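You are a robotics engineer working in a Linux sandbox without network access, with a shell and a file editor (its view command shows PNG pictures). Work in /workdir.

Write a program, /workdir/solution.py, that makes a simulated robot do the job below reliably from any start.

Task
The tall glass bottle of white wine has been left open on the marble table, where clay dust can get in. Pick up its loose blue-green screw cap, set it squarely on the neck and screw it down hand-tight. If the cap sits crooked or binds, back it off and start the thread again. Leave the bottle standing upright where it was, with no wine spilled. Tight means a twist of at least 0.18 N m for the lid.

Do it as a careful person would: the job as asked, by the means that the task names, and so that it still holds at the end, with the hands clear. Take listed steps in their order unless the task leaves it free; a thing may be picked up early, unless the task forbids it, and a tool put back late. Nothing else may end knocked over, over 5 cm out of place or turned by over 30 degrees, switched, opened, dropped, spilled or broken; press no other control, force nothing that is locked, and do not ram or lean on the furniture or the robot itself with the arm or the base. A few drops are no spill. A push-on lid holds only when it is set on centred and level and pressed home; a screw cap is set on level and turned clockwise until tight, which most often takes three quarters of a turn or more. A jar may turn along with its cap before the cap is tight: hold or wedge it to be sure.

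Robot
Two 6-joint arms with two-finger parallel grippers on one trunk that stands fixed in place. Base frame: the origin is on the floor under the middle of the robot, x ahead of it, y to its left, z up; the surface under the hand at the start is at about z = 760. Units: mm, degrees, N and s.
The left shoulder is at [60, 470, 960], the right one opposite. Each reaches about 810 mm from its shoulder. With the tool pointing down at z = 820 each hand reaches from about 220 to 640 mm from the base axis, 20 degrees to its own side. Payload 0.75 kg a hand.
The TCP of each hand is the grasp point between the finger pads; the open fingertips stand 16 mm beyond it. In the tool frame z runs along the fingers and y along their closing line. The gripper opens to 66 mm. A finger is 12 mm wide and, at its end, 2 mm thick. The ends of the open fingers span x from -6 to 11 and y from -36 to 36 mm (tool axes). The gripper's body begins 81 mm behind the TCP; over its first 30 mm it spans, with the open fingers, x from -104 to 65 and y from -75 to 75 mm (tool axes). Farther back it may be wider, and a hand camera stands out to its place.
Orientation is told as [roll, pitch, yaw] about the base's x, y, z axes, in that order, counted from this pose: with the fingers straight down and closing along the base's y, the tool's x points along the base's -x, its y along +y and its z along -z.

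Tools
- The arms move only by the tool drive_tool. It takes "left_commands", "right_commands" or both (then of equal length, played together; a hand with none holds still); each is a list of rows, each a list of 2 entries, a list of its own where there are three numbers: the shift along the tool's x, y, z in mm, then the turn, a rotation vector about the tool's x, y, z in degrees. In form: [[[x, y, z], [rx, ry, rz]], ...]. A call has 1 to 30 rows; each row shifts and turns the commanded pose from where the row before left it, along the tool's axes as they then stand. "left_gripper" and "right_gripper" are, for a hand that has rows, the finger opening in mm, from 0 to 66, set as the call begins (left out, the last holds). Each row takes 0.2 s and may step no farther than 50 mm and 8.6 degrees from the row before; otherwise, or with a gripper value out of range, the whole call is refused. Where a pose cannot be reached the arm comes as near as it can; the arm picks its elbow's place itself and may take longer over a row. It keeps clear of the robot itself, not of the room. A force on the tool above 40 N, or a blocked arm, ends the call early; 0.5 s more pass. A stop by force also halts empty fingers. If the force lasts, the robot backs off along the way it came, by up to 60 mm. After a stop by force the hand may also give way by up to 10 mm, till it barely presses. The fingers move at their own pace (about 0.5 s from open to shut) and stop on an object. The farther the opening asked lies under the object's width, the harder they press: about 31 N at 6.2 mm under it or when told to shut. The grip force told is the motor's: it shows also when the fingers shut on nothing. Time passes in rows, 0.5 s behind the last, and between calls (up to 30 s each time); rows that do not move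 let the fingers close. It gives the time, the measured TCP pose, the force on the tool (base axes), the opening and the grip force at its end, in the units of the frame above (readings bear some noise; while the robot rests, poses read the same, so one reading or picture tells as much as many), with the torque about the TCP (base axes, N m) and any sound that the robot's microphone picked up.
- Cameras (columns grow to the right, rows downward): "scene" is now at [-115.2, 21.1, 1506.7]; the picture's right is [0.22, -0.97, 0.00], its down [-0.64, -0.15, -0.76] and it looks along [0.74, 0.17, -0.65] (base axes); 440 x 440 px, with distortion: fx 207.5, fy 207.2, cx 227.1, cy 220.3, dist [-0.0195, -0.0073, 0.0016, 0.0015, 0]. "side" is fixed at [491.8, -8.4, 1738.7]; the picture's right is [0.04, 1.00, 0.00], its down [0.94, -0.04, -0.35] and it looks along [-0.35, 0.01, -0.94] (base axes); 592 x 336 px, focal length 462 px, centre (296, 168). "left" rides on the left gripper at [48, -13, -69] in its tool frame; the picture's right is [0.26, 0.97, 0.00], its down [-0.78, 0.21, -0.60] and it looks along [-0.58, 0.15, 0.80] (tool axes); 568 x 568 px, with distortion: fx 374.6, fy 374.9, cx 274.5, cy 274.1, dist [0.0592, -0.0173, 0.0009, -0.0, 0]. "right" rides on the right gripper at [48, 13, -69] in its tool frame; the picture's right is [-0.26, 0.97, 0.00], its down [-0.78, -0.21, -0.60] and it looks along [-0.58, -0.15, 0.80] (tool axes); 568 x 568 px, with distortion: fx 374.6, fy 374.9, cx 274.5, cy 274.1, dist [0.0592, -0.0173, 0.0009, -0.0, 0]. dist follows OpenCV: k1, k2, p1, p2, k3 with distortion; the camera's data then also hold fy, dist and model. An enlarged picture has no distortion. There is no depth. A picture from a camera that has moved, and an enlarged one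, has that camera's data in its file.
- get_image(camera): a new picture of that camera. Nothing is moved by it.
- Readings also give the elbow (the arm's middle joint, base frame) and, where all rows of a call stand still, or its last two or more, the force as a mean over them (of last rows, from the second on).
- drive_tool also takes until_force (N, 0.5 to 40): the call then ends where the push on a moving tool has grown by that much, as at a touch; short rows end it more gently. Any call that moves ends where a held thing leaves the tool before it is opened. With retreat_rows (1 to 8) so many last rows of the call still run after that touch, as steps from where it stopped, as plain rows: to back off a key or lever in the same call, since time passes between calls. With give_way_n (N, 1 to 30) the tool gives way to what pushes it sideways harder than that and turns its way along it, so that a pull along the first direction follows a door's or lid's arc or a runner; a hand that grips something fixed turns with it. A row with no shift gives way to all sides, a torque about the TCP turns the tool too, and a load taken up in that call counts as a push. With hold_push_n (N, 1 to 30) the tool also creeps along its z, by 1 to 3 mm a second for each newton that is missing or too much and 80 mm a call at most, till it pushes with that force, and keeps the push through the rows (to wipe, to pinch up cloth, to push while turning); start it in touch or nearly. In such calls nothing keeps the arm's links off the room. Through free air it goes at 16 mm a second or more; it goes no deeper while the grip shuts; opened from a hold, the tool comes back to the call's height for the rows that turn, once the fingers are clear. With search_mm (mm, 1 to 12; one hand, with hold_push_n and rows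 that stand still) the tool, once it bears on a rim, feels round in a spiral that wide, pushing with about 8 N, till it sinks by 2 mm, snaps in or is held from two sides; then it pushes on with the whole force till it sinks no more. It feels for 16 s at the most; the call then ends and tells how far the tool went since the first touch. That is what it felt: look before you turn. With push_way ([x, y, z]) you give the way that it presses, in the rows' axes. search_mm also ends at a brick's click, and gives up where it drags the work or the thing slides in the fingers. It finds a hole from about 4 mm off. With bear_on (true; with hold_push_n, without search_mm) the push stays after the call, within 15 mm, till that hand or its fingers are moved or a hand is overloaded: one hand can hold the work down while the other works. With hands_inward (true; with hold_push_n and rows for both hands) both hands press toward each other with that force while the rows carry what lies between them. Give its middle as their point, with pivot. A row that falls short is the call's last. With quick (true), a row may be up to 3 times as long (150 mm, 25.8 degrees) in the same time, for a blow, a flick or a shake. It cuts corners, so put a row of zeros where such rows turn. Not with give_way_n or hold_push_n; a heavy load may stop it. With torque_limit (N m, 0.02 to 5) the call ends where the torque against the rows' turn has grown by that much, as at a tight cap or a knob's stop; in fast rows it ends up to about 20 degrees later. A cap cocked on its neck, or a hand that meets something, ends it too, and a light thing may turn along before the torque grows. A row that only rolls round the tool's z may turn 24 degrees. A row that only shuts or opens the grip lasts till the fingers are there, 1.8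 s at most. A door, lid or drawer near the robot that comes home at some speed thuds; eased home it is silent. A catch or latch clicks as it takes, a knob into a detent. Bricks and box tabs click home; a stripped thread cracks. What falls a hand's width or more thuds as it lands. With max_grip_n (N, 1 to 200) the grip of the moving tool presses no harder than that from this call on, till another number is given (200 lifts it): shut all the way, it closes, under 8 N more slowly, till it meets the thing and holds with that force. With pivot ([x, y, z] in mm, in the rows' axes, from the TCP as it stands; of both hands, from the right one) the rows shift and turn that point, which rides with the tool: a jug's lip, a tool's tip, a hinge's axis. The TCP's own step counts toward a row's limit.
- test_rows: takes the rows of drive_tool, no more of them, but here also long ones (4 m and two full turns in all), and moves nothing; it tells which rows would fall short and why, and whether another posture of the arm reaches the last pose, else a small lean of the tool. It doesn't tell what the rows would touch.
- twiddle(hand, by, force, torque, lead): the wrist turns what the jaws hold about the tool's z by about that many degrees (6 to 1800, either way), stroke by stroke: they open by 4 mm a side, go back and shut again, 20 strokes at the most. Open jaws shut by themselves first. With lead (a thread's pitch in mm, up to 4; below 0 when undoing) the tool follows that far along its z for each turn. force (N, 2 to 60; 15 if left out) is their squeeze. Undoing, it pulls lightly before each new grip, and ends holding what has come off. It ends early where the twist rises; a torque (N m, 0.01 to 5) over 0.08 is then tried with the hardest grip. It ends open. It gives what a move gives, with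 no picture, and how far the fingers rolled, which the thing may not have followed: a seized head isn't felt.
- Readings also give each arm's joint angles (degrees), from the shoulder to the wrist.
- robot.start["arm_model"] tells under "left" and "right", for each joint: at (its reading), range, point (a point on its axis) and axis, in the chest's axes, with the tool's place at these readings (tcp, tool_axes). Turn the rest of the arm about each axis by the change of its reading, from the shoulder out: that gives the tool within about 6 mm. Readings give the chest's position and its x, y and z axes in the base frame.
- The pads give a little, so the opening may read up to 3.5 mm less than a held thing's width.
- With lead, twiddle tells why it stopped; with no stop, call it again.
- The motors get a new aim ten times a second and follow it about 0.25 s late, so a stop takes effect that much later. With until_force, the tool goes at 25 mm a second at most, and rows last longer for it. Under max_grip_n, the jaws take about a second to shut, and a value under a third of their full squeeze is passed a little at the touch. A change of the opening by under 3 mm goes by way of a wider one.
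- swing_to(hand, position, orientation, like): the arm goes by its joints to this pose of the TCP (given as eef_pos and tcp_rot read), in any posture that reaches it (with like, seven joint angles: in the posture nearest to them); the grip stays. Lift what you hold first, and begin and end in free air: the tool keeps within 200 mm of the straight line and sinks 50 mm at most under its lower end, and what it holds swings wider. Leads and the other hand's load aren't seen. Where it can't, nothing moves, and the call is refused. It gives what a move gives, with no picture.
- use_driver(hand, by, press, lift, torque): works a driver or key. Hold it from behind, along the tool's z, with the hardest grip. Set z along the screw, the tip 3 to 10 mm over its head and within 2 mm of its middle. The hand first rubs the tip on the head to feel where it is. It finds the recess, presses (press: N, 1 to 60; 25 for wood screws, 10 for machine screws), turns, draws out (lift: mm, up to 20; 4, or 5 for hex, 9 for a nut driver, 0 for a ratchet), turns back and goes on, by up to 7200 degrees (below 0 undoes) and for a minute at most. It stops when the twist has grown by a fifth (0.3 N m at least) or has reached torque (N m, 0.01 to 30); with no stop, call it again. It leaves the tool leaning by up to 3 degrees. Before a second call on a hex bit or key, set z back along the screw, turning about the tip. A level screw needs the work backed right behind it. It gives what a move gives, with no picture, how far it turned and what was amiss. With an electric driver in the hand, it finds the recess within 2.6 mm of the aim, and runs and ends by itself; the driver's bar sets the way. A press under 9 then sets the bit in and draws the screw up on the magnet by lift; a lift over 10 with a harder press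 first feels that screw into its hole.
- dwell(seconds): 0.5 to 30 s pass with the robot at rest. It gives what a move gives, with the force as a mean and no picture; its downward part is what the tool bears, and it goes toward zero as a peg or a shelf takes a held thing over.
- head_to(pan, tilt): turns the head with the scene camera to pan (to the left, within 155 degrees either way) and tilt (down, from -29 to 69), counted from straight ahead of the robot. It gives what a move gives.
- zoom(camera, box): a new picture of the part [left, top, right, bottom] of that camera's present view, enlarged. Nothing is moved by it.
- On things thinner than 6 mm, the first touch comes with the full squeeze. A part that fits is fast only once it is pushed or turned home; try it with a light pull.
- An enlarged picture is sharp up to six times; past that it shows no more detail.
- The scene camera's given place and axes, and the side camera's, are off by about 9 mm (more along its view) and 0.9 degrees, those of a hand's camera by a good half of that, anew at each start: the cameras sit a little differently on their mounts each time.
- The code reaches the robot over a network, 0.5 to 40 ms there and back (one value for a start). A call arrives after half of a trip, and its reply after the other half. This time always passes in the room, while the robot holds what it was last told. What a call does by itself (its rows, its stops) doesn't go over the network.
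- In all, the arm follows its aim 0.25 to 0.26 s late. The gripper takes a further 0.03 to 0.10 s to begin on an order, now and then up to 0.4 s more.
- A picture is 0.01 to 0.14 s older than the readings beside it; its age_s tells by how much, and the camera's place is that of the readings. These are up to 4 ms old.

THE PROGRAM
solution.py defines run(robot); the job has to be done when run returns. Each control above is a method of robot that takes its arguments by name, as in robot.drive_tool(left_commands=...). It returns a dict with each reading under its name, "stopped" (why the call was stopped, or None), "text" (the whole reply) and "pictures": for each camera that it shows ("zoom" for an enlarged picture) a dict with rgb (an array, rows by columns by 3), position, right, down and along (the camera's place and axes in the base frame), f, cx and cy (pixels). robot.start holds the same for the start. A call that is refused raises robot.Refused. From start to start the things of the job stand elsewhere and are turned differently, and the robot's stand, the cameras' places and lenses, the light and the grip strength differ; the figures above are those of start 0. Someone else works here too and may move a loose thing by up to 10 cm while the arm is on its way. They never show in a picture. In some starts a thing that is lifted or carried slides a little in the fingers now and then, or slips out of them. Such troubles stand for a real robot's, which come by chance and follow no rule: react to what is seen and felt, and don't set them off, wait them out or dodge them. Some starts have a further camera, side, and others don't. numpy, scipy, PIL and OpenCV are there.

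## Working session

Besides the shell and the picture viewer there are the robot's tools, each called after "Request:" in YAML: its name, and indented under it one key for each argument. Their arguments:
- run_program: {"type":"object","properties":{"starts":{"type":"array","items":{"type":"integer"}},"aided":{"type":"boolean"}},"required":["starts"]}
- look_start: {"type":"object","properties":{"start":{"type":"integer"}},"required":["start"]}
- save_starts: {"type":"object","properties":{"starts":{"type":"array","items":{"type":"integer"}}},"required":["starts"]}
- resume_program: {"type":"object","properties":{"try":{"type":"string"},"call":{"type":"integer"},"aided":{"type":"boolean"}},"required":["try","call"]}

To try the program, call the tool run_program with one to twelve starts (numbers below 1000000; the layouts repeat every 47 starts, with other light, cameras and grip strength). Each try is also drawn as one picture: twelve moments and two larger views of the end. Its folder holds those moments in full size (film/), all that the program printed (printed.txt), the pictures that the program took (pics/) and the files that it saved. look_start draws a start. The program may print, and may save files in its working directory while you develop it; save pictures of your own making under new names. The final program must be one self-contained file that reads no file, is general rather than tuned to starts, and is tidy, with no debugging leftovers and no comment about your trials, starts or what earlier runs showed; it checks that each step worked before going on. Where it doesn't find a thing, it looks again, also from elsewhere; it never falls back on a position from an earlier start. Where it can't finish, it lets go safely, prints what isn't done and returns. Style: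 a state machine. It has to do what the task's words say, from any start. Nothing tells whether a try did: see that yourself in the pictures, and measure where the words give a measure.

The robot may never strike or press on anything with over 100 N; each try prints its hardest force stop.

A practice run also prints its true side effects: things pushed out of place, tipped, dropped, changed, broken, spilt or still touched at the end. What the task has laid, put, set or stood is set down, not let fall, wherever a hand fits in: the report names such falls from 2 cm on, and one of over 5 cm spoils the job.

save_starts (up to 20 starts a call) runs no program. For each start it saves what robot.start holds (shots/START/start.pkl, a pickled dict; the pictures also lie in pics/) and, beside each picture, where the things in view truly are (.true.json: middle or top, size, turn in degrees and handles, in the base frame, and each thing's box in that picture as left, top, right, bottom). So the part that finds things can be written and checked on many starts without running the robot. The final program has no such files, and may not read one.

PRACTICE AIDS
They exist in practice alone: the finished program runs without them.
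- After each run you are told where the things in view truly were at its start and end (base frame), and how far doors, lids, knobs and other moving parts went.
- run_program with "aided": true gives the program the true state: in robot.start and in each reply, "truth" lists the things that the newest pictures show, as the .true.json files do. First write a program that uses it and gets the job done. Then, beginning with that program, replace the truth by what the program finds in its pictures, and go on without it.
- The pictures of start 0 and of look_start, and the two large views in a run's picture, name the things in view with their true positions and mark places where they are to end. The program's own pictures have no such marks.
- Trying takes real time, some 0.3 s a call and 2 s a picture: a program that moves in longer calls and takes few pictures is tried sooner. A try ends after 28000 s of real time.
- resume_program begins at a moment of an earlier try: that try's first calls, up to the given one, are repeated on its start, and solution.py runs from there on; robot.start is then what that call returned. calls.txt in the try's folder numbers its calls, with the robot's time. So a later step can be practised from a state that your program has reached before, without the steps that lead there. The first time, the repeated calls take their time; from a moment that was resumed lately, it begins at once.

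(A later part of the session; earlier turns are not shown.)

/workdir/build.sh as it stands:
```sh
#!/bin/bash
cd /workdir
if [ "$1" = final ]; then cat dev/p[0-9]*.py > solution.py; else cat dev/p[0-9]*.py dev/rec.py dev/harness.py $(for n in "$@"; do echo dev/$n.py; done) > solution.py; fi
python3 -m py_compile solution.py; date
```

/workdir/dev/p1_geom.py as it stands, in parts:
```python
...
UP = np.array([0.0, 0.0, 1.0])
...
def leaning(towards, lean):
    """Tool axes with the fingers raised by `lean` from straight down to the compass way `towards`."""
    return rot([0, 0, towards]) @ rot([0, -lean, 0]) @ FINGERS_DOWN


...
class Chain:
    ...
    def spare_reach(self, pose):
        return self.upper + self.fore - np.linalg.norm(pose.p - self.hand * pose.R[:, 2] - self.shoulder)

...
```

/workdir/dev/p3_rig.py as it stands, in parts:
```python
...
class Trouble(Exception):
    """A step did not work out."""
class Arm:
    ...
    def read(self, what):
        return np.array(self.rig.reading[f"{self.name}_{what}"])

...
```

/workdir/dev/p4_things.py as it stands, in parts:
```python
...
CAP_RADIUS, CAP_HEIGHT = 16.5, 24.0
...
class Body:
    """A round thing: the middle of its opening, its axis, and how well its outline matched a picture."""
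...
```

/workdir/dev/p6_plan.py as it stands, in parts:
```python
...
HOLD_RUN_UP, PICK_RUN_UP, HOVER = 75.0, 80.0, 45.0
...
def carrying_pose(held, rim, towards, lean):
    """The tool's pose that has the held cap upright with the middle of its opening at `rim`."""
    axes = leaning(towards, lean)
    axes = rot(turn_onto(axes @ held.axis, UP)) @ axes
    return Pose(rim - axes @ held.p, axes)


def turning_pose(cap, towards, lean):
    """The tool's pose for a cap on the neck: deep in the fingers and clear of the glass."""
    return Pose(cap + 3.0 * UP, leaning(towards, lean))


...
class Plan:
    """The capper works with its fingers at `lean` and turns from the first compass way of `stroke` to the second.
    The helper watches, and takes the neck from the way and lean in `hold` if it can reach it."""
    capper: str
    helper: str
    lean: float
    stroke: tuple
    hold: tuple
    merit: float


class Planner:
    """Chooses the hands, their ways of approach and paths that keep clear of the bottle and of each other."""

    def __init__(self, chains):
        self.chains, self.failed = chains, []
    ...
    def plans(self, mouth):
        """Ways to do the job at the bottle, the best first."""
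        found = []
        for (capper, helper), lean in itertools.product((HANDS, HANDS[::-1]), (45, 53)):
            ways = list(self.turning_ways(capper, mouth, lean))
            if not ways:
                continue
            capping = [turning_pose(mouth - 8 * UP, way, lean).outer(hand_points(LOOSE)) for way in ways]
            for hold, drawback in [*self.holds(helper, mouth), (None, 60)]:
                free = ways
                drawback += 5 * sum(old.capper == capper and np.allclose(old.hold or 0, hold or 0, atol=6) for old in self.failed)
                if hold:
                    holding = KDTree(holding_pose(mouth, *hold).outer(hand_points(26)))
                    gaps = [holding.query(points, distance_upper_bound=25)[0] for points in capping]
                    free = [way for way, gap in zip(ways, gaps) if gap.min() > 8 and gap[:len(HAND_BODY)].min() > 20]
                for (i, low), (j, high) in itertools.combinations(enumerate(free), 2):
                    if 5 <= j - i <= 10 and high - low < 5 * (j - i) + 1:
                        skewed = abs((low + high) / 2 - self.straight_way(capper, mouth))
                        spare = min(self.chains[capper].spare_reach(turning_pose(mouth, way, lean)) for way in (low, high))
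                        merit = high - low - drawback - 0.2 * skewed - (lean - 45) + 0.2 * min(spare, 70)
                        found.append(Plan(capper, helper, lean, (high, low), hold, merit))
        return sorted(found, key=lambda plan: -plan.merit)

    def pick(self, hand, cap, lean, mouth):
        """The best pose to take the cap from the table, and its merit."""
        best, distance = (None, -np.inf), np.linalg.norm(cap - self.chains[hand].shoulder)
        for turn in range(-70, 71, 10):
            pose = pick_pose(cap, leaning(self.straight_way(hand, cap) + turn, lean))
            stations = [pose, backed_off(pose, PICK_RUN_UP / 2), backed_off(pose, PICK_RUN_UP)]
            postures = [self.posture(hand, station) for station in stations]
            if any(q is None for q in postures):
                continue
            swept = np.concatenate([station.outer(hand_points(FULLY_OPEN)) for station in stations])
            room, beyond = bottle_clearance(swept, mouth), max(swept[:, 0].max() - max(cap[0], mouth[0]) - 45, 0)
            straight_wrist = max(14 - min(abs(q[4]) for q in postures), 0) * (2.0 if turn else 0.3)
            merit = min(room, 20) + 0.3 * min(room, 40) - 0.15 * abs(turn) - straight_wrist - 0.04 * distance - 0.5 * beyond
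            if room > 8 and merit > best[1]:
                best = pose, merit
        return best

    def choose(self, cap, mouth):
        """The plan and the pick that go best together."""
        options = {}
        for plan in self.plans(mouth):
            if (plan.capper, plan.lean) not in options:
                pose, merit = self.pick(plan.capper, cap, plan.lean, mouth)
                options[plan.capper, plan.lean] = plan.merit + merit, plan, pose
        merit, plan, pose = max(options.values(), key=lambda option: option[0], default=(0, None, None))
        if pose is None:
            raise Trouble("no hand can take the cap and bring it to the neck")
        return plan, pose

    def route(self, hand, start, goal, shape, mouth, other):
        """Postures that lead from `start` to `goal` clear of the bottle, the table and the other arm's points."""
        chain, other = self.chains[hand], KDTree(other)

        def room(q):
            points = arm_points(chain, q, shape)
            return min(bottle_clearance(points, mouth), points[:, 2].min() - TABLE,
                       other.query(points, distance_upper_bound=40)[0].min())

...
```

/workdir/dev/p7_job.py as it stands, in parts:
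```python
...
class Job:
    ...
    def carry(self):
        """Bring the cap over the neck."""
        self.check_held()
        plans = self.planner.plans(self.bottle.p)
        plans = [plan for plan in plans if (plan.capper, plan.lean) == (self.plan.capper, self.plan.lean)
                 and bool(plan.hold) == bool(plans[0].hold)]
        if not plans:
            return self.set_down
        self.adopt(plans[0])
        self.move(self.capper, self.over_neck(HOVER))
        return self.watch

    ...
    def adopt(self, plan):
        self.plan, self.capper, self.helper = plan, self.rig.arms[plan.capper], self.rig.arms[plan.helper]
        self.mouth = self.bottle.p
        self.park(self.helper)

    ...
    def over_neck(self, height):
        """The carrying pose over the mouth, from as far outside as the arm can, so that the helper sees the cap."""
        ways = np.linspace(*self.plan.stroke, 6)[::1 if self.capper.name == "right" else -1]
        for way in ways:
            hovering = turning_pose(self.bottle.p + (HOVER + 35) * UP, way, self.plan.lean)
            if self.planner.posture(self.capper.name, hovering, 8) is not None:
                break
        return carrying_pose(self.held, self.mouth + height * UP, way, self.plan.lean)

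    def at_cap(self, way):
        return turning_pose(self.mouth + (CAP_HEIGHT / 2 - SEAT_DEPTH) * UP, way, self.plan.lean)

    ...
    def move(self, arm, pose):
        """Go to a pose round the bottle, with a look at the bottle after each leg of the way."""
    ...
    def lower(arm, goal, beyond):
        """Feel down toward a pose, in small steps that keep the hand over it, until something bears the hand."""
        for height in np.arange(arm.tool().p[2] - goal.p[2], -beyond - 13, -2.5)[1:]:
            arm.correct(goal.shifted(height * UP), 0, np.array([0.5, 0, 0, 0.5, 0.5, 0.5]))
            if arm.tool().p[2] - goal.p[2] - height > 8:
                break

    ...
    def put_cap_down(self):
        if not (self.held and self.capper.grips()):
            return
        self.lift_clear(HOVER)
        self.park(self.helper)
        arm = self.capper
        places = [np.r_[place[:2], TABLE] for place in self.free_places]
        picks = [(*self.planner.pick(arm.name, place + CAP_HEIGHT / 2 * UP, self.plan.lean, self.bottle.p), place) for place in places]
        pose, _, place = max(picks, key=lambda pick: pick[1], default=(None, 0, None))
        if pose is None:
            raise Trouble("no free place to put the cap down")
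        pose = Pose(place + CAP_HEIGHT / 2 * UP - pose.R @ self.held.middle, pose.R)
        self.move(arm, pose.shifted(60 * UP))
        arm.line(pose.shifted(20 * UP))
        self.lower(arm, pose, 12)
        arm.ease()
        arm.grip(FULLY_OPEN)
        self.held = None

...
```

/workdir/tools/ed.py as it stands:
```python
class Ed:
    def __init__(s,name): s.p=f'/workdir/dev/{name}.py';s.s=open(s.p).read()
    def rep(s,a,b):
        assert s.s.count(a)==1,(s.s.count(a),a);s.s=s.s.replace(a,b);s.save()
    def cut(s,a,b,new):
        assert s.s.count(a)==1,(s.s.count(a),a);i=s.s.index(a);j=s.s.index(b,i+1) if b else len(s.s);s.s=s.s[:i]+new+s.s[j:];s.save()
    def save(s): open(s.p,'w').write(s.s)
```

```bash
cd /workdir && python3 - <<'EOF'
exec(open('/workdir/tools/ed.py').read())
e=Ed('p6_plan')
e.rep('''                drawback += 5 * sum(old.capper == capper and np.allclose(old.hold or 0, hold or 0, atol=6) for old in self.failed)
''','''                drawback += sum(3 + 4 * np.allclose(old.hold or 0, hold or 0, atol=6)
                                for old in self.failed[1:] if old.capper == capper)
''')
e.cut('''    def choose(''','''    def route(''','''    def choose(self, cap, mouth, begun=None):
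        """The plan and the pick that go best together. The hand of a plan `begun` has the cap and needs no pick."""
        options = {}
        for plan in self.plans(mouth):
            if plan.grasp not in options:
                pose, merit = (None, 30) if begun and plan.grasp == begun.grasp else self.pick(*plan.grasp, cap, mouth)
                options[plan.grasp] = plan.merit + merit, plan, pose
        merit, plan, pose = max(options.values(), key=lambda option: option[0], default=(-np.inf, None, None))
        if merit == -np.inf:
            raise Trouble("no hand can take the cap and bring it to the neck")
        return plan, pose

''')
e.rep('''    merit: float

''','''    merit: float

    @property
    def grasp(self):
        return self.capper, self.lean

''')
e.rep('''def pick(self, hand, cap, lean, mouth)''','''def pick(self, hand, lean, cap, mouth)''')
e=Ed('p7_job')
e.cut('''        plans = self.planner.plans(self.bottle.p)
        plans = [plan''','''        self.move(self.capper, self.over_neck(HOVER))''','''        plan, _ = self.planner.choose(self.cap.middle, self.bottle.p, self.plan)
        if plan.grasp != self.plan.grasp:
            return self.set_down
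        self.adopt(plan)
''')
e.rep('''self.planner.pick(arm.name, place + CAP_HEIGHT / 2 * UP, self.plan.lean, self.bottle.p)''','''self.planner.pick(*self.plan.grasp, place + CAP_HEIGHT / 2 * UP, self.bottle.p)''')
e.cut('''        ways = np.linspace(*self.plan.stroke, 6)''','''    def at_cap(''','''        def spare_reach(way):
            return min(self.capper.chain.spare_reach(turning_pose(self.bottle.p + HOVER * UP, way, self.plan.lean)), 38)

        way = max(np.linspace(*self.plan.stroke, 6)[::1 if self.capper.name == "right" else -1], key=spare_reach)
        held = self.held if height < HOVER else Body(self.held.p, leaning(0, self.plan.lean)[2])
        return carrying_pose(held, self.mouth + height * UP, way, self.plan.lean)

''')
e.rep('''so that the helper sees the cap."""
''','''so that the helper sees the cap."""
''')
EOF
sed -i 's/if name==.adopt.: _say(.  .,self.plan)/if name=="adopt": p=self.plan;_say("   PLAN",p.capper,p.lean,np.round(p.stroke),p.hold and np.round(p.hold),round(p.merit))/' dev/harness.py
cat > tools/res.py <<'EOF'
import sys,glob,re,os
for d in sorted(glob.glob(f'/workdir/runs/{sys.argv[1]}_start*'),key=lambda d:int(d.split('start')[1])):
    if not os.path.exists(d+'/diag.txt'): continue
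    t=open(d+'/diag.txt').read();states=re.findall(r'^\[\d+\] ([A-Z_]{3,})',t,re.M)
    strokes=re.findall(r'stroke (\d+) (\w)',t)
    print(d.split('/')[-1],' '.join(s[:5].lower() for s in states[4:-1]),'| meas',t.count('measure_carried'),'|',' '.join(a+('!' if b=='T' else '') for a,b in strokes))
EOF
./build.sh
```

```text
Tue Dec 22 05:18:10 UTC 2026
```

Request:
run_program:
  starts: [117,118,119,121,122,123,124,125,126,127,128,146]
  aided: true

```text
start 117: the program ran to its end; ended at 229 s after 234 calls; force stops 0; side effects: none; picture: runs/026_start117/film.png
truly, at the start (base frame, mm): white wine bottle middle [392.0, 121.0, 908.0], turned 43.0 degrees; lid middle [370.0, -70.0, 772.0], turned 180.0 degrees; stirring stick middle [579.0, -80.0, 853.0], turned -177.0 degrees; glaze jar lid middle [580.0, 70.0, 844.0], turned -90.0 degrees; glaze brush middle [571.0, -70.0, 854.0], turned -174.0 degrees
truly, at the end (base frame, mm): white wine bottle middle [392.0, 121.0, 908.0], turned 42.0 degrees; lid middle [392.0, 121.0, 1048.0], turned -130.0 degrees; small spray bottle trigger middle [543.0, 548.0, 940.0], turned to -0.0 degrees (shut 0.0, open 20.0); small spray bottle middle [549.0, 519.0, 872.0], turned -80.0 degrees; round paintbrush middle [666.0, 332.0, 847.0], turned -148.0 degrees; banding wheel top middle [610.0, -290.0, 817.0], turned to 0.0 degrees (shut 0.0, open 360.0); filbert paintbrush middle [682.0, 345.0, 858.0], turned -141.0 degrees; small round sponge middle [560.0, 360.0, 774.0]; liner paintbrush middle [699.0, 338.0, 850.0], turned -132.0 degrees; bisque tile middle [550.0, 220.0, 764.0], turned -176.0 degrees; flat paintbrush middle [691.0, 339.0, 830.0], turned -144.0 degrees; stirring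 stick middle [579.0, -80.0, 853.0], turned -177.0 degrees; flat paintbrush middle [705.0, 325.0, 845.0], turned -169.0 degrees; glaze jar lid middle [580.0, 70.0, 844.0], turned -90.0 degrees; mop paintbrush middle [700.0, 278.0, 829.0], turned -162.0 degrees; detail paintbrush middle [715.0, 291.0, 849.0], turned -125.0 degrees
truly, parts that move: small spray bottle trigger turns from 0 (shut) to 20 (open) degrees: -0 at the start, -0 to -0 on the way, -0 at the end; banding wheel top turns from 0 (shut) to 360 (open) degrees: 0 at the start, 0 to 0 on the way, 0 at the end
done: the cap is screwed down tight and the bottle stands upright

start 118: the program ran to its end; ended at 256 s after 291 calls; force stops 0; side effects: none; picture: runs/026_start118/film.png
truly, at the start (base frame, mm): white wine bottle middle [418.0, 120.0, 908.0], turned 148.0 degrees; unfired clay tile middle [450.0, -585.0, 765.0], turned 174.0 degrees; glaze jar lid middle [580.0, 70.0, 844.0], turned -90.0 degrees
truly, at the end (base frame, mm): white wine bottle middle [417.0, 122.0, 908.0], turned 140.0 degrees; lid middle [417.0, 122.0, 1047.0], turned -124.0 degrees; small spray bottle trigger middle [543.0, 549.0, 940.0], turned to -0.0 degrees (shut 0.0, open 20.0); small spray bottle middle [548.0, 519.0, 872.0], turned -80.0 degrees; round paintbrush middle [666.0, 332.0, 847.0], turned -148.0 degrees; banding wheel top middle [610.0, -290.0, 817.0], turned to 0.0 degrees (shut 0.0, open 360.0); filbert paintbrush middle [681.0, 346.0, 858.0], turned -141.0 degrees; small round sponge middle [560.0, 360.0, 774.0]; stirring stick middle [579.0, -80.0, 853.0], turned -177.0 degrees; liner paintbrush middle [699.0, 339.0, 850.0], turned -132.0 degrees;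 bisque tile middle [550.0, 220.0, 764.0], turned -176.0 degrees; flat paintbrush middle [691.0, 339.0, 830.0], turned -144.0 degrees; flat paintbrush middle [705.0, 325.0, 845.0], turned -169.0 degrees; mop paintbrush middle [700.0, 279.0, 829.0], turned -162.0 degrees; glaze jar lid middle [580.0, 70.0, 844.0], turned -90.0 degrees; detail paintbrush middle [714.0, 291.0, 849.0], turned -125.0 degrees
truly, parts that move: small spray bottle trigger turns from 0 (shut) to 20 (open) degrees: -0 at the start, -0 to -0 on the way, -0 at the end; banding wheel top turns from 0 (shut) to 360 (open) degrees: 0 at the start, 0 to 0 on the way, 0 at the end
seat: the cap is not at the neck
done: the cap is screwed down tight and the bottle stands upright

start 119: the program ran to its end; ended at 199 s after 208 calls; force stops 0; side effects: none; picture: runs/026_start119/film.png
truly, at the start (base frame, mm): white wine bottle middle [462.0, 14.0, 908.0], turned -64.0 degrees; lid middle [370.0, -70.0, 772.0], turned 180.0 degrees; glaze jar lid middle [580.0, 70.0, 844.0], turned -90.0 degrees
truly, at the end (base frame, mm): white wine bottle middle [459.0, 13.0, 908.0], turned -70.0 degrees; lid middle [459.0, 13.0, 1048.0], turned -69.0 degrees; small spray bottle trigger middle [543.0, 548.0, 940.0], turned to -0.0 degrees (shut 0.0, open 20.0); small spray bottle middle [549.0, 519.0, 872.0], turned -80.0 degrees; banding wheel top middle [610.0, -290.0, 817.0], turned to 0.0 degrees (shut 0.0, open 360.0); round paintbrush middle [666.0, 332.0, 847.0], turned -148.0 degrees; filbert paintbrush middle [682.0, 345.0, 858.0], turned -141.0 degrees; small round sponge middle [560.0, 360.0, 774.0]; stirring stick middle [579.0, -80.0, 853.0], turned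 -177.0 degrees; bisque tile middle [550.0, 220.0, 764.0], turned -176.0 degrees; liner paintbrush middle [699.0, 338.0, 850.0], turned -132.0 degrees; flat paintbrush middle [691.0, 339.0, 830.0], turned -144.0 degrees; glaze jar lid middle [580.0, 70.0, 844.0], turned -90.0 degrees; flat paintbrush middle [705.0, 325.0, 845.0], turned -169.0 degrees; mop paintbrush middle [700.0, 278.0, 829.0], turned -162.0 degrees; banding wheel middle [610.0, -290.0, 781.0], turned 180.0 degrees
truly, parts that move: small spray bottle trigger turns from 0 (shut) to 20 (open) degrees: -0 at the start, -0 to -0 on the way, -0 at the end; banding wheel top turns from 0 (shut) to 360 (open) degrees: 0 at the start, 0 to 0 on the way, 0 at the end
done: the cap is screwed down tight and the bottle stands upright

start 121: the program ran to its end; ended at 799 s after 886 calls; force stops 0; side effects: none; picture: runs/026_start121/film.png
truly, at the start (base frame, mm): white wine bottle middle [394.0, 174.0, 908.0], turned -52.0 degrees; unfired clay tile middle [450.0, -535.0, 765.0], turned 174.0 degrees; calliper leg middle [329.0, -647.0, 766.0], turned to 0.0 degrees (shut 0.0, open 60.0); glaze jar lid middle [580.0, 120.0, 844.0], turned -90.0 degrees; calliper wing nut middle [255.0, -670.0, 774.0], turned to 0.0 degrees (shut 0.0, open 180.0)
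truly, at the end (base frame, mm): white wine bottle middle [390.0, 189.0, 908.0], turned -51.0 degrees; lid middle [390.0, 189.0, 1048.0], turned -177.0 degrees; round paintbrush middle [666.0, 382.0, 847.0], turned -148.0 degrees; glaze jar lid middle [580.0, 120.0, 844.0], turned -90.0 degrees; banding wheel top middle [610.0, -240.0, 817.0], turned to 0.0 degrees (shut 0.0, open 360.0); filbert paintbrush middle [681.0, 396.0, 858.0], turned -141.0 degrees; bisque tile middle [550.0, 270.0, 764.0], turned -176.0 degrees; small spray bottle middle [548.0, 569.0, 872.0], turned -80.0 degrees; small round sponge middle [560.0, 410.0, 774.0]; liner paintbrush middle [699.0, 389.0, 850.0], turned -132.0 degrees; mop paintbrush middle [700.0, 329.0, 829.0], turned -162.0 degrees; flat paintbrush middle [705.0, 375.0, 845.0], turned -169.0 degrees; flat paintbrush middle [691.0, 389.0, 830.0], turned -144.0 degrees; detail paintbrush middle [714.0, 341.0, 849.0], turned -125.0 degrees; flat paintbrush middle [709.0, 334.0, 834.0], turned -163.0 degrees; round paintbrush middle [705.0, 370.0, 834.0], turned -117.0 degrees
truly, parts that move: calliper leg turns from 0 (shut) to 60 (open) degrees: 0 at the start, 0 to 0 on the way, 0 at the end; calliper wing nut turns from 0 (shut) to 180 (open) degrees: 0 at the start, 0 to 0 on the way, 0 at the end; banding wheel top turns from 0 (shut) to 360 (open) degrees: 0 at the start, 0 to 0 on the way, 0 at the end; small spray bottle trigger turns from 0 (shut) to 20 (open) degrees: -0 at the start, -0 to -0 on the way, -0 at the end
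seat: the cap is not at the neck
the cap did not go down on the neck
seat: the cap is not at the neck
seat: the cap is not at the neck
align: the cap is not at the neck
the cap has turned in the fingers
the cap did not go down on the neck
the cap did not go down on the neck
the cap binds
seat: the cap is not at the neck
done: the cap is screwed down tight and the bottle stands upright

start 122: the program ran to its end; ended at 216 s after 232 calls; force stops 0; side effects: none; picture: runs/026_start122/film.png
truly, at the start (base frame, mm): white wine bottle middle [428.0, 68.0, 908.0], turned -52.0 degrees; lid middle [370.0, -70.0, 772.0], turned 180.0 degrees; stirring stick middle [579.0, -80.0, 853.0], turned -177.0 degrees
truly, at the end (base frame, mm): white wine bottle middle [427.0, 68.0, 908.0], turned -53.0 degrees; lid middle [427.0, 68.0, 1048.0], turned -151.0 degrees; small spray bottle trigger middle [543.0, 548.0, 940.0], turned to -0.0 degrees (shut 0.0, open 20.0); small spray bottle middle [549.0, 519.0, 872.0], turned -80.0 degrees; round paintbrush middle [666.0, 332.0, 847.0], turned -148.0 degrees; banding wheel top middle [610.0, -290.0, 817.0], turned to 0.0 degrees (shut 0.0, open 360.0); filbert paintbrush middle [682.0, 345.0, 858.0], turned -141.0 degrees; small round sponge middle [560.0, 360.0, 774.0]; liner paintbrush middle [699.0, 338.0, 850.0], turned -132.0 degrees; stirring stick middle [579.0, -80.0, 853.0], turned -177.0 degrees; bisque tile middle [550.0, 220.0, 764.0], turned -176.0 degrees; flat paintbrush middle [705.0, 325.0, 845.0], turned -169.0 degrees; glaze jar lid middle [580.0, 70.0, 844.0], turned -90.0 degrees; detail paintbrush middle [715.0, 291.0, 849.0], turned -125.0 degrees; banding wheel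 middle [610.0, -290.0, 781.0], turned 180.0 degrees; glaze brush middle [571.0, -70.0, 854.0], turned -174.0 degrees
truly, parts that move: small spray bottle trigger turns from 0 (shut) to 20 (open) degrees: -0 at the start, -0 to -0 on the way, -0 at the end; banding wheel top turns from 0 (shut) to 360 (open) degrees: 0 at the start, 0 to 0 on the way, 0 at the end
done: the cap is screwed down tight and the bottle stands upright

start 123: the program ran to its end; ended at 229 s after 243 calls; force stops 0; side effects: none; picture: runs/026_start123/film.png
truly, at the start (base frame, mm): white wine bottle middle [393.0, 73.0, 908.0], turned 73.0 degrees; lid middle [370.0, -120.0, 772.0], turned 180.0 degrees
truly, at the end (base frame, mm): white wine bottle middle [391.0, 73.0, 908.0], turned 73.0 degrees; lid middle [391.0, 73.0, 1048.0], turned -73.0 degrees; small spray bottle middle [549.0, 469.0, 872.0], turned -80.0 degrees; banding wheel top middle [610.0, -340.0, 817.0], turned to 0.0 degrees (shut 0.0, open 360.0); round paintbrush middle [666.0, 282.0, 847.0], turned -148.0 degrees; stirring stick middle [579.0, -130.0, 853.0], turned -177.0 degrees; filbert paintbrush middle [682.0, 295.0, 858.0], turned -141.0 degrees; small round sponge middle [560.0, 310.0, 774.0]; glaze brush middle [571.0, -120.0, 854.0], turned -174.0 degrees; liner paintbrush middle [699.0, 288.0, 850.0], turned -132.0 degrees; flat paintbrush middle [691.0, 289.0, 830.0], turned -144.0 degrees; flat paintbrush middle [705.0, 275.0, 845.0], turned -169.0 degrees; banding wheel middle [610.0, -340.0, 781.0], turned 180.0 degrees; mop paintbrush middle [700.0, 228.0, 829.0], turned -162.0 degrees; bisque tile middle [550.0, 170.0, 764.0], turned -176.0 degrees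; round paintbrush middle [705.0, 270.0, 834.0], turned -117.0 degrees
truly, parts that move: banding wheel top turns from 0 (shut) to 360 (open) degrees: 0 at the start, 0 to 0 on the way, 0 at the end; small spray bottle trigger turns from 0 (shut) to 20 (open) degrees: -0 at the start, -0 to -0 on the way, -0 at the end
the cap did not go down on the neck
done: the cap is screwed down tight and the bottle stands upright

start 124: the program ran to its end; ended at 199 s after 209 calls; force stops 0; side effects: none; picture: runs/026_start124/film.png
truly, at the start (base frame, mm): white wine bottle middle [425.0, 104.0, 908.0], turned 13.0 degrees; unfired clay tile middle [450.0, -535.0, 765.0], turned 174.0 degrees; lid middle [370.0, -20.0, 772.0], turned -180.0 degrees; calliper leg middle [329.0, -647.0, 766.0], turned to 0.0 degrees (shut 0.0, open 60.0); calliper wing nut middle [255.0, -670.0, 774.0], turned to 0.0 degrees (shut 0.0, open 180.0); glaze jar lid middle [580.0, 120.0, 844.0], turned -90.0 degrees
truly, at the end (base frame, mm): white wine bottle middle [426.0, 104.0, 908.0], turned 12.0 degrees; lid middle [426.0, 104.0, 1048.0], turned -148.0 degrees; small spray bottle trigger middle [543.0, 599.0, 940.0], turned to -0.0 degrees (shut 0.0, open 20.0); glaze jar lid middle [580.0, 120.0, 844.0], turned -90.0 degrees; round paintbrush middle [666.0, 382.0, 847.0], turned -148.0 degrees; banding wheel top middle [610.0, -240.0, 817.0], turned to 0.0 degrees (shut 0.0, open 360.0); filbert paintbrush middle [681.0, 396.0, 858.0], turned -141.0 degrees; bisque tile middle [550.0, 270.0, 764.0], turned -176.0 degrees; small round sponge middle [560.0, 410.0, 774.0]; small spray bottle middle [548.0, 569.0, 872.0], turned -80.0 degrees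; liner paintbrush middle [699.0, 389.0, 850.0], turned -132.0 degrees; mop paintbrush middle [700.0, 329.0, 829.0], turned -162.0 degrees; flat paintbrush middle [705.0, 375.0, 845.0], turned -169.0 degrees; detail paintbrush middle [714.0, 341.0, 849.0], turned -125.0 degrees; flat paintbrush middle [709.0, 334.0, 834.0], turned -163.0 degrees; glaze jar middle [580.0, 120.0, 804.0], turned -90.0 degrees
truly, parts that move: calliper leg turns from 0 (shut) to 60 (open) degrees: 0 at the start, 0 to 0 on the way, 0 at the end; calliper wing nut turns from 0 (shut) to 180 (open) degrees: 0 at the start, 0 to 0 on the way, 0 at the end; small spray bottle trigger turns from 0 (shut) to 20 (open) degrees: -0 at the start, -0 to -0 on the way, -0 at the end; banding wheel top turns from 0 (shut) to 360 (open) degrees: 0 at the start, 0 to 0 on the way, 0 at the end
done: the cap is screwed down tight and the bottle stands upright

start 125: the program ran to its end; ended at 211 s after 226 calls; force stops 0; side effects: none; picture: runs/026_start125/film.png
truly, at the start (base frame, mm): white wine bottle middle [408.0, 16.0, 908.0], turned 120.0 degrees; lid middle [370.0, -70.0, 772.0], turned -180.0 degrees; stirring stick middle [579.0, -80.0, 853.0], turned -177.0 degrees; glaze jar lid middle [580.0, 70.0, 844.0], turned -90.0 degrees; glaze brush middle [571.0, -70.0, 854.0], turned -174.0 degrees
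truly, at the end (base frame, mm): white wine bottle middle [406.0, 15.0, 908.0], turned 116.0 degrees; lid middle [406.0, 15.0, 1047.0], turned -76.0 degrees; small spray bottle trigger middle [543.0, 549.0, 940.0], turned to -0.0 degrees (shut 0.0, open 20.0); small spray bottle middle [548.0, 519.0, 872.0], turned -80.0 degrees; banding wheel top middle [610.0, -290.0, 817.0], turned to 0.0 degrees (shut 0.0, open 360.0); round paintbrush middle [666.0, 332.0, 847.0], turned -148.0 degrees; filbert paintbrush middle [681.0, 346.0, 858.0], turned -141.0 degrees; small round sponge middle [560.0, 360.0, 774.0]; stirring stick middle [579.0, -80.0, 853.0], turned -177.0 degrees; liner paintbrush middle [699.0, 339.0, 850.0], turned -132.0 degrees; bisque tile middle [550.0, 220.0, 764.0], turned -176.0 degrees; flat paintbrush middle [691.0, 339.0, 830.0], turned -144.0 degrees; flat paintbrush middle [705.0, 325.0, 845.0], turned -169.0 degrees; mop paintbrush middle [700.0, 279.0, 829.0], turned -162.0 degrees; banding wheel middle [610.0, -290.0, 781.0], turned 180.0 degrees; glaze brush middle [571.0, -70.0, 854.0], turned -174.0 degrees
truly, parts that move: banding wheel top turns from 0 (shut) to 360 (open) degrees: 0 at the start, 0 to 0 on the way, 0 at the end; small spray bottle trigger turns from 0 (shut) to 20 (open) degrees: -0 at the start, -0 to -0 on the way, -0 at the end
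done: the cap is screwed down tight and the bottle stands upright

start 126: the program ran to its end; ended at 199 s after 218 calls; force stops 0; side effects: none; picture: runs/026_start126/film.png
truly, at the start (base frame, mm): white wine bottle middle [381.0, 70.0, 908.0], turned -123.0 degrees; lid middle [370.0, -70.0, 772.0], turned 180.0 degrees; stirring stick middle [579.0, -80.0, 853.0], turned -177.0 degrees
truly, at the end (base frame, mm): white wine bottle middle [381.0, 69.0, 908.0], turned -122.0 degrees; lid middle [381.0, 69.0, 1047.0], turned -96.0 degrees; small spray bottle middle [549.0, 519.0, 872.0], turned -80.0 degrees; banding wheel top middle [610.0, -290.0, 817.0], turned to 0.0 degrees (shut 0.0, open 360.0); round paintbrush middle [666.0, 332.0, 847.0], turned -148.0 degrees; filbert paintbrush middle [682.0, 345.0, 858.0], turned -141.0 degrees; small round sponge middle [560.0, 360.0, 774.0]; stirring stick middle [579.0, -80.0, 853.0], turned -177.0 degrees; liner paintbrush middle [699.0, 338.0, 850.0], turned -132.0 degrees; bisque tile middle [550.0, 220.0, 764.0], turned -176.0 degrees; flat paintbrush middle [691.0, 339.0, 830.0], turned -144.0 degrees; flat paintbrush middle [705.0, 325.0, 845.0], turned -169.0 degrees; banding wheel middle [610.0, -290.0, 781.0], turned 180.0 degrees; glaze jar lid middle [580.0, 70.0, 844.0], turned -90.0 degrees; mop paintbrush middle [700.0, 278.0, 829.0], turned -162.0 degrees; glaze brush middle [571.0, -70.0, 854.0], turned -174.0 degrees
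truly, parts that move: banding wheel top turns from 0 (shut) to 360 (open) degrees: 0 at the start, 0 to 0 on the way, 0 at the end; small spray bottle trigger turns from 0 (shut) to 20 (open) degrees: -0 at the start, -0 to -0 on the way, -0 at the end
done: the cap is screwed down tight and the bottle stands upright

start 127: the program ran to its end; ended at 198 s after 216 calls; force stops 0; side effects: none; picture: runs/026_start127/film.png
truly, at the start (base frame, mm): white wine bottle middle [358.0, 65.0, 908.0], turned -18.0 degrees; unfired clay tile middle [450.0, -535.0, 765.0], turned 174.0 degrees; calliper leg middle [329.0, -647.0, 766.0], turned to 0.0 degrees (shut 0.0, open 60.0); calliper wing nut middle [255.0, -670.0, 774.0], turned to 0.0 degrees (shut 0.0, open 180.0); lid middle [370.0, -20.0, 772.0], turned -180.0 degrees
truly, at the end (base frame, mm): white wine bottle middle [358.0, 65.0, 908.0], turned -18.0 degrees; lid middle [358.0, 65.0, 1047.0], turned -59.0 degrees; round paintbrush middle [666.0, 382.0, 847.0], turned -148.0 degrees; glaze jar lid middle [580.0, 120.0, 844.0], turned -90.0 degrees; banding wheel top middle [610.0, -240.0, 817.0], turned to 0.0 degrees (shut 0.0, open 360.0); filbert paintbrush middle [681.0, 396.0, 858.0], turned -141.0 degrees; bisque tile middle [550.0, 270.0, 764.0], turned -176.0 degrees; small spray bottle middle [548.0, 569.0, 872.0], turned -80.0 degrees; small round sponge middle [560.0, 410.0, 774.0]; liner paintbrush middle [699.0, 389.0, 850.0], turned -132.0 degrees; mop paintbrush middle [700.0, 329.0, 829.0], turned -162.0 degrees; flat paintbrush middle [705.0, 375.0, 845.0], turned -169.0 degrees; flat paintbrush middle [691.0, 389.0, 830.0], turned -144.0 degrees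; detail paintbrush middle [714.0, 341.0, 849.0], turned -125.0 degrees; flat paintbrush middle [709.0, 334.0, 834.0], turned -163.0 degrees; round paintbrush middle [705.0, 370.0, 834.0], turned -117.0 degrees
truly, parts that move: calliper leg turns from 0 (shut) to 60 (open) degrees: 0 at the start, 0 to 0 on the way, 0 at the end; calliper wing nut turns from 0 (shut) to 180 (open) degrees: 0 at the start, 0 to 0 on the way, 0 at the end; banding wheel top turns from 0 (shut) to 360 (open) degrees: 0 at the start, 0 to 0 on the way, 0 at the end; small spray bottle trigger turns from 0 (shut) to 20 (open) degrees: -0 at the start, -0 to -0 on the way, -0 at the end
done: the cap is screwed down tight and the bottle stands upright

start 128: the program ran to its end; ended at 209 s after 220 calls; force stops 0; side effects: none; picture: runs/026_start128/film.png
truly, at the start (base frame, mm): white wine bottle middle [415.0, 81.0, 908.0], turned 49.0 degrees; lid middle [370.0, -20.0, 772.0], turned -180.0 degrees; stirring stick middle [579.0, -30.0, 853.0], turned -177.0 degrees; glaze brush middle [571.0, -20.0, 854.0], turned -174.0 degrees
truly, at the end (base frame, mm): white wine bottle middle [415.0, 80.0, 908.0], turned 47.0 degrees; lid middle [415.0, 80.0, 1048.0], turned -165.0 degrees; small spray bottle trigger middle [543.0, 599.0, 940.0], turned to -0.0 degrees (shut 0.0, open 20.0); glaze jar lid middle [580.0, 120.0, 844.0], turned -90.0 degrees; round paintbrush middle [666.0, 382.0, 847.0], turned -148.0 degrees; banding wheel top middle [610.0, -240.0, 817.0], turned to 0.0 degrees (shut 0.0, open 360.0); filbert paintbrush middle [681.0, 396.0, 858.0], turned -141.0 degrees; bisque tile middle [550.0, 270.0, 764.0], turned -176.0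 degrees; small round sponge middle [560.0, 410.0, 774.0]; small spray bottle middle [548.0, 569.0, 872.0], turned -80.0 degrees; liner paintbrush middle [699.0, 389.0, 850.0], turned -132.0 degrees; flat paintbrush middle [705.0, 375.0, 845.0], turned -169.0 degrees; detail paintbrush middle [714.0, 341.0, 849.0], turned -125.0 degrees; glaze jar middle [580.0, 120.0, 804.0], turned -90.0 degrees; round paintbrush middle [705.0, 370.0, 834.0], turned -117.0 degrees; round paintbrush middle [711.0, 356.0, 836.0], turned 170.0 degrees
truly, parts that move: small spray bottle trigger turns from 0 (shut) to 20 (open) degrees: -0 at the start, -0 to -0 on the way, -0 at the end; banding wheel top turns from 0 (shut) to 360 (open) degrees: 0 at the start, 0 to 0 on the way, 0 at the end
done: the cap is screwed down tight and the bottle stands upright

start 146: the program ran to its end; ended at 289 s after 362 calls; force stops 0; side effects: none; picture: runs/026_start146/film.png
truly, at the start (base frame, mm): white wine bottle middle [242.0, 344.0, 908.0], turned 106.0 degrees; glaze jar lid middle [361.0, 460.0, 844.0], turned -45.0 degrees; stirring stick middle [466.0, 353.0, 853.0], turned -132.0 degrees; glaze brush middle [454.0, 354.0, 854.0], turned -129.0 degrees; glaze jar middle [361.0, 460.0, 804.0], turned -45.0 degrees; round paintbrush middle [389.0, 623.0, 827.0], turned -140.0 degrees; round-end wooden modelling tool middle [399.0, 627.0, 832.0], turned -114.0 degrees; wedge-end wooden modelling tool middle [406.0, 638.0, 837.0], turned -138.0 degrees; slant-end wooden modelling tool middle [383.0, 673.0, 847.0], turned -105.0 degrees; pointed wooden modelling tool middle [358.0, 661.0, 842.0], turned -108.0 degrees; pointed wooden modelling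 tool middle [369.0, 664.0, 833.0], turned -128.0 degrees; mop paintbrush middle [298.0, 692.0, 829.0], turned -117.0 degrees; round paintbrush middle [236.0, 705.0, 847.0], turned -103.0 degrees; detail paintbrush middle [299.0, 711.0, 849.0], turned -80.0 degrees; brush beaker middle [474.0, 375.0, 808.0], turned -135.0 degrees; flat paintbrush middle [300.0, 702.0, 834.0], turned -118.0 degrees
truly, at the end (base frame, mm): white wine bottle middle [236.0, 348.0, 908.0], turned 147.0 degrees; stirring stick middle [466.0, 353.0, 853.0], turned -132.0 degrees; glaze brush middle [454.0, 354.0, 854.0], turned -129.0 degrees; glaze jar lid middle [361.0, 460.0, 844.0], turned -45.0 degrees; brush beaker middle [474.0, 375.0, 808.0], turned -135.0 degrees; glaze jar middle [361.0, 460.0, 804.0], turned -45.0 degrees; lid middle [335.0, 224.0, 777.0], turned -60.0 degrees; banding wheel top middle [636.0, 226.0, 817.0], turned to 0.0 degrees (shut 0.0, open 360.0); round paintbrush middle [389.0, 623.0, 827.0], turned -140.0 degrees; round-end wooden modelling tool middle [399.0, 627.0, 832.0], turned -114.0 degrees; wedge-end wooden modelling tool middle [406.0, 638.0, 837.0], turned -138.0 degrees; banding wheel middle [636.0, 226.0, 781.0], turned -135.0 degrees; tapered wooden rib middle [659.0, 365.0, 772.0], turned -118.0 degrees; bamboo box middle [660.0, 371.0, 776.0], turned -123.0 degrees
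truly, parts that move: banding wheel top turns from 0 (shut) to 360 (open) degrees: 0 at the start, 0 to 0 on the way, 0 at the end
the cap binds
the cap binds
seat: the cap is not at the neck
carry: no clear path for the left hand
carry: no clear path for the left hand
carry: no clear path for the left hand
carry: no clear path for the left hand
carry: no clear path for the left hand
carry: no clear path for the left hand
carry: no clear path for the left hand
carry: no clear path for the left hand
carry: no clear path for the left hand
carry: no clear path for the left hand
carry: no clear path for the left hand
not done: the cap is not on the bottle
```

```bash
cd /workdir && python3 tools/res.py 026; grep -v "BOTTLE\|COLLAR" runs/026_start121/diag.txt | sed -n '12,50p' | cut -c1-150 | sed 's/B(\[.*C(/C(/'
```

```text
026_start117 carry watch align seat hold screw inspe finis | meas 3 | 50 50 50 50 50 14! 7!
026_start118 carry watch align seat recov carry watch align seat hold screw inspe finis | meas 10 | 50 50 50 50 50 21! 7!
026_start119 carry watch align seat hold screw inspe finis | meas 3 | 50 50 50 50 50 21! 21!
026_start121 carry watch align seat recov carry watch align seat lift_ align seat recov carry watch align seat recov carry watch align recov carry watch align set_d recov find appro pick carry watch align seat lift_ align seat lift_ align seat hold screw inspe back_ lift_ align seat recov carry watch align seat hold screw inspe finis | meas 37 | 50 50 50 50 50 21! 7! 50 50 50 50 50 14! 7!
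026_start122 carry watch align seat hold screw inspe finis | meas 5 | 50 50 50 50 50 14! 7!
026_start123 carry watch align seat lift_ align seat hold screw inspe finis | meas 6 | 50 50 50 50 50 21! 7!
026_start124 carry watch align seat hold screw inspe finis | meas 3 | 50 50 50 50 50 14! 14!
026_start125 carry watch align seat hold screw inspe finis | meas 5 | 50 50 50 50 50 29! 7!
026_start126 carry watch align seat hold screw inspe finis | meas 3 | 50 50 50 50 50 29! 7!
026_start127 carry watch align seat hold screw inspe finis | meas 4 | 50 50 50 50 50 14! 14!
026_start128 carry watch align seat hold screw inspe finis | meas 3 | 50 50 50 50 50 21! 7!
026_start146 carry watch align seat hold screw inspe back_ lift_ align seat hold screw inspe back_ lift_ align seat recov carry recov carry recov carry recov carry recov carry recov carry recov carry recov carry recov carry recov carry recov carry recov give_ | meas 18 | 7! 14! 7! 7!
[47]    PLAN left 45 [-27. -77.] [63. 90.] 62
[55] WATCH t=44 C([396 171 1109.0] yaw 130 tilt 6 )
[64]      r NECK 0.56 [ 391.8  170.2 1057.5] d [-1.3 -1.6  0.4] tilt 1.7
[64] ALIGN t=50 C([395 172 1109.0] yaw 130 tilt 6 )
[65]      l CAP 0.71 [ 392.2  173.8 1100.6] d [0.1 1.1 1.2] tilt 8.1
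[66]      r CAP 0.61 [ 392.3  167.3 1097.3] d [ 0.7 -5.7 -3.6] tilt 10.4
[66]      r NECK 0.57 [ 391.8  169.9 1057.5] d [ 0.  -0.3  0. ] tilt 2.4
[66]    measure_carried [ 0.42 -2.59 39.74] [0.01 0.12 0.99] C([395 172 1109.0] yaw 130 tilt 6 )
[71]      l CAP 0.63 [ 391.6  176.4 1080.4] d [-0.1  0.3 -0.1] tilt 1.9
[72]      r CAP 0.47 [ 392.4  169.9 1077.8] d [0.7 0.1 0.8] tilt 2.7
[72]      r NECK 0.60 [ 392.1  170.  1057.5] d [0.3 0.1 0. ] tilt 2.3
[72]      l NECK 0.55 [ 391.5  176.3 1061.6] d [ 0.2 -0.2  1.5] tilt 0.2
[72]    measure_carried [ 0.21 -0.14 20.21] [-0.01  0.01  1.  ] C([394 174 1089.0] yaw 131 tilt 0 )
[82]      l CAP 0.65 [ 388.4  174.7 1070.5] d [ 0.2 -0.2  0.1] tilt 1.1
[83]      r CAP 0.44 [ 390.3  169.8 1068.7] d [1.1 1.7 0.9] tilt 3.1
[83]      r NECK 0.62 [ 392.1  169.8 1057.6] d [-0.  -0.2  0.1] tilt 2.6
[83]      l NECK 0.59 [ 391.5  176.3 1059.9] d [1.3 1.7 0.4] tilt 0.4
[83]    measure_carried [-2.49 -0.81 10.57] [-0.01 -0.    1.  ] C([391 172 1078.0] yaw 130 tilt 1 )
[86]      l CAP 0.65 [ 390.2  175.2 1069. ] d [-0.1 -0.1 -0. ] tilt 1.1
[87]      r CAP 0.40 [ 391.1  168.9 1066.8] d [-0.3 -0.6  0. ] tilt 3.7
[87]      r NECK 0.59 [ 392.3  170.  1057.6] d [ 0.2  0.2 -0. ] tilt 2.7
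[87]      l NECK 0.59 [ 391.5  176.5 1060. ] d [0.2 0.2 0.1] tilt 0.4
[87]    measure_carried [-1.19 -1.19  9.07] [0.02 0.01 1.  ] C([393 172 1077.0] yaw 131 tilt 1 )
[94]      l CAP 0.62 [ 390.9  177.  1071. ] d [-0.3  0.2  0. ] tilt 1.1
[95]      r CAP 0.42 [ 394.   172.6 1070.2] d [2.3 2.1 1.5] tilt 7.1
[95]      r NECK 0.63 [ 392.3  170.2 1057.9] d [0.  0.2 0.3] tilt 3.0
[95]      l NECK 0.59 [ 391.5  176.2 1059.7] d [2.3 1.7 1. ] tilt 0.5
[95]    measure_carried [ 0.64  1.2  11.51] [-0.01 -0.01  1.  ] C([394 174 1080.0] yaw 130 tilt 1 )
[99]      l CAP 0.64 [ 390.6  176.  1068.2] d [ 0.2 -0.2 -0. ] tilt 1.2
[100]      r CAP 0.42 [ 392.2  170.8 1066.4] d [-0.5  0.4 -0.1] tilt 0.8
[100]      r NECK 0.59 [ 392.5  170.2 1058. ] d [0.2 0.  0.1] tilt 3.0
[100]      l NECK 0.58 [ 391.6  176.4 1060. ] d [0.7 1.  0.3] tilt 0.5
[100]    measure_carried [-0.67  0.12  8.18] [0. 0. 1.] C([393 173 1076.0] yaw 130 tilt 1 )
[100] SEAT t=72 C([393 173 1076.0] yaw 130 tilt 1 )
[115]      r CAP 0.36 [ 394.5  169.6 1042. ] d [ 2.1 -0.6 -5.5] tilt 1.1
[115]   !! measure_on_neck Moved('the cap is not at the neck')
[115]   !! seat Moved('the cap is not at the neck')
[115] RECOVER t=82 C([394 171 1051.0] yaw 131 tilt 1 )
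[121] CARRY t=92 C([410 309 1118.0] yaw -167 tilt 13 )
```

```bash
cd /workdir && grep -E "^\[[0-9]+\] [A-Z]|stroke|measure_on|!!" runs/026_start146/diag.txt | sed -n '8,44p' | cut -c1-190 | sed 's/ 908.0//;s/drift \[[^]]*\]//'
```

```text
[83] SEAT t=64 B([242 344] yaw 106 tilt 0 ) C([241 343 1077.0] yaw 87 tilt 0 )
[100]    measure_on_neck [  0.22   1.42 -16.42] [-0.   -0.01  1.  ] B([242 343] yaw 106 tilt 0 ) C([243 343 1051.0] yaw 87 tilt 0 )
[103] HOLD t=80 B([242 344] yaw 106 tilt 0 ) C([242 344 1050.0] yaw 87 tilt 0 )
[104]    measure_on_neck [  0.19   1.18 -16.52] [-0.   -0.01  1.  ] B([242 344] yaw 106 tilt 0 ) C([242 344 1050.0] yaw 87 tilt 0 )
[104] SCREW t=80 B([242 344] yaw 106 tilt 0 ) C([242 344 1050.0] yaw 87 tilt 0 )
[123]    stroke 7 True [-0.06] 29.6 19.8  B([242 343] yaw 105 tilt 0 ) C([242 344 1050.0] yaw 80 tilt 0 )
[132]    stroke 14 True [0.02 0.02] 29.4 20.4  B([242 343] yaw 105 tilt 0 ) C([242 343 1050.0] yaw 74 tilt 0 )
[134] INSPECT t=111 B([242 343] yaw 105 tilt 0 ) C([242 343 1050.0] yaw 74 tilt 0 )
[137]    measure_on_neck [  0.18   1.28 -16.52] [ 0.   -0.01  1.  ] B([242 343] yaw 105 tilt 0 ) C([242 343 1050.0] yaw 74 tilt 0 )
[137] BACK_OFF t=114 B([242 343] yaw 105 tilt 0 ) C([242 343 1050.0] yaw 74 tilt 0 )
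[153] LIFT_OFF t=129 B([242 343] yaw 106 tilt 0 ) C([241 343 1064.0] yaw 124 tilt 0 )
[154] ALIGN t=130 B([242 343] yaw 106 tilt 0 ) C([240 342 1081.0] yaw 123 tilt 1 )
[188] SEAT t=149 B([242 343] yaw 106 tilt 0 ) C([242 343 1075.0] yaw 87 tilt 0 )
[204]    measure_on_neck [  0.06   0.8  -16.72] [0. 0. 1.] B([243 343] yaw 105 tilt 0 ) C([243 342 1051.0] yaw 87 tilt 0 )
[207] HOLD t=163 B([242 343] yaw 105 tilt 0 ) C([242 343 1050.0] yaw 87 tilt 0 )
[208]    measure_on_neck [  0.25   1.45 -16.3 ] [ 0.   -0.01  1.  ] B([242 343] yaw 105 tilt 0 ) C([242 343 1050.0] yaw 87 tilt 0 )
[208] SCREW t=163 B([242 343] yaw 105 tilt 0 ) C([242 343 1050.0] yaw 87 tilt 0 )
[229]    stroke 7 True [0.01] 29.9 20.2  B([243 343] yaw 105 tilt 0 ) C([243 343 1050.0] yaw 81 tilt 0 )
[237]    stroke 7 True [0.05] 29.0 20.0  B([242 342] yaw 105 tilt 0 ) C([242 343 1050.0] yaw 80 tilt 0 )
[239] INSPECT t=194 B([242 342] yaw 105 tilt 0 ) C([242 342 1050.0] yaw 80 tilt 0 )
[242]    measure_on_neck [  0.16   1.07 -16.63] [ 0.   -0.02  1.  ] B([242 342] yaw 105 tilt 0 ) C([242 342 1050.0] yaw 80 tilt 0 )
[242] BACK_OFF t=197 B([242 342] yaw 105 tilt 0 ) C([242 342 1050.0] yaw 80 tilt 0 )
[259] LIFT_OFF t=213 B([240 343] yaw 146 tilt 0 ) C([240 343 1065.0] yaw 130 tilt 1 )
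[260] ALIGN t=214 B([240 343] yaw 146 tilt 0 ) C([240 343 1082.0] yaw 130 tilt 1 )
[288] SEAT t=230 B([240 343] yaw 146 tilt 0 ) C([240 341 1077.0] yaw 81 tilt 0 )
[305]   !! measure_on_neck Moved('the cap is not at the neck')
[305]   !! seat Moved('the cap is not at the neck')
[305] RECOVER t=242 B([241 343] yaw 146 tilt 0 ) C([242 344 1051.0] yaw 82 tilt 0 )
[310] CARRY t=256 B([236 348] yaw 147 tilt 0 ) C([410 313 1143.0] yaw -175 tilt 13 )
[311]   !! carry Trouble('no clear path for the left hand')
[311] RECOVER t=256 B([236 348] yaw 147 tilt 0 ) C([410 313 1143.0] yaw -175 tilt 13 )
[313] CARRY t=256 B([236 348] yaw 147 tilt 0 ) C([410 313 1142.0] yaw -175 tilt 13 )
[314]   !! carry Trouble('no clear path for the left hand')
[314] RECOVER t=256 B([236 348] yaw 147 tilt 0 ) C([410 313 1142.0] yaw -175 tilt 13 )
[316] CARRY t=256 B([236 348] yaw 147 tilt 0 ) C([410 313 1142.0] yaw -175 tilt 13 )
[317]   !! carry Trouble('no clear path for the left hand')
[317] RECOVER t=256 B([236 348] yaw 147 tilt 0 ) C([410 313 1142.0] yaw -175 tilt 13 )
```

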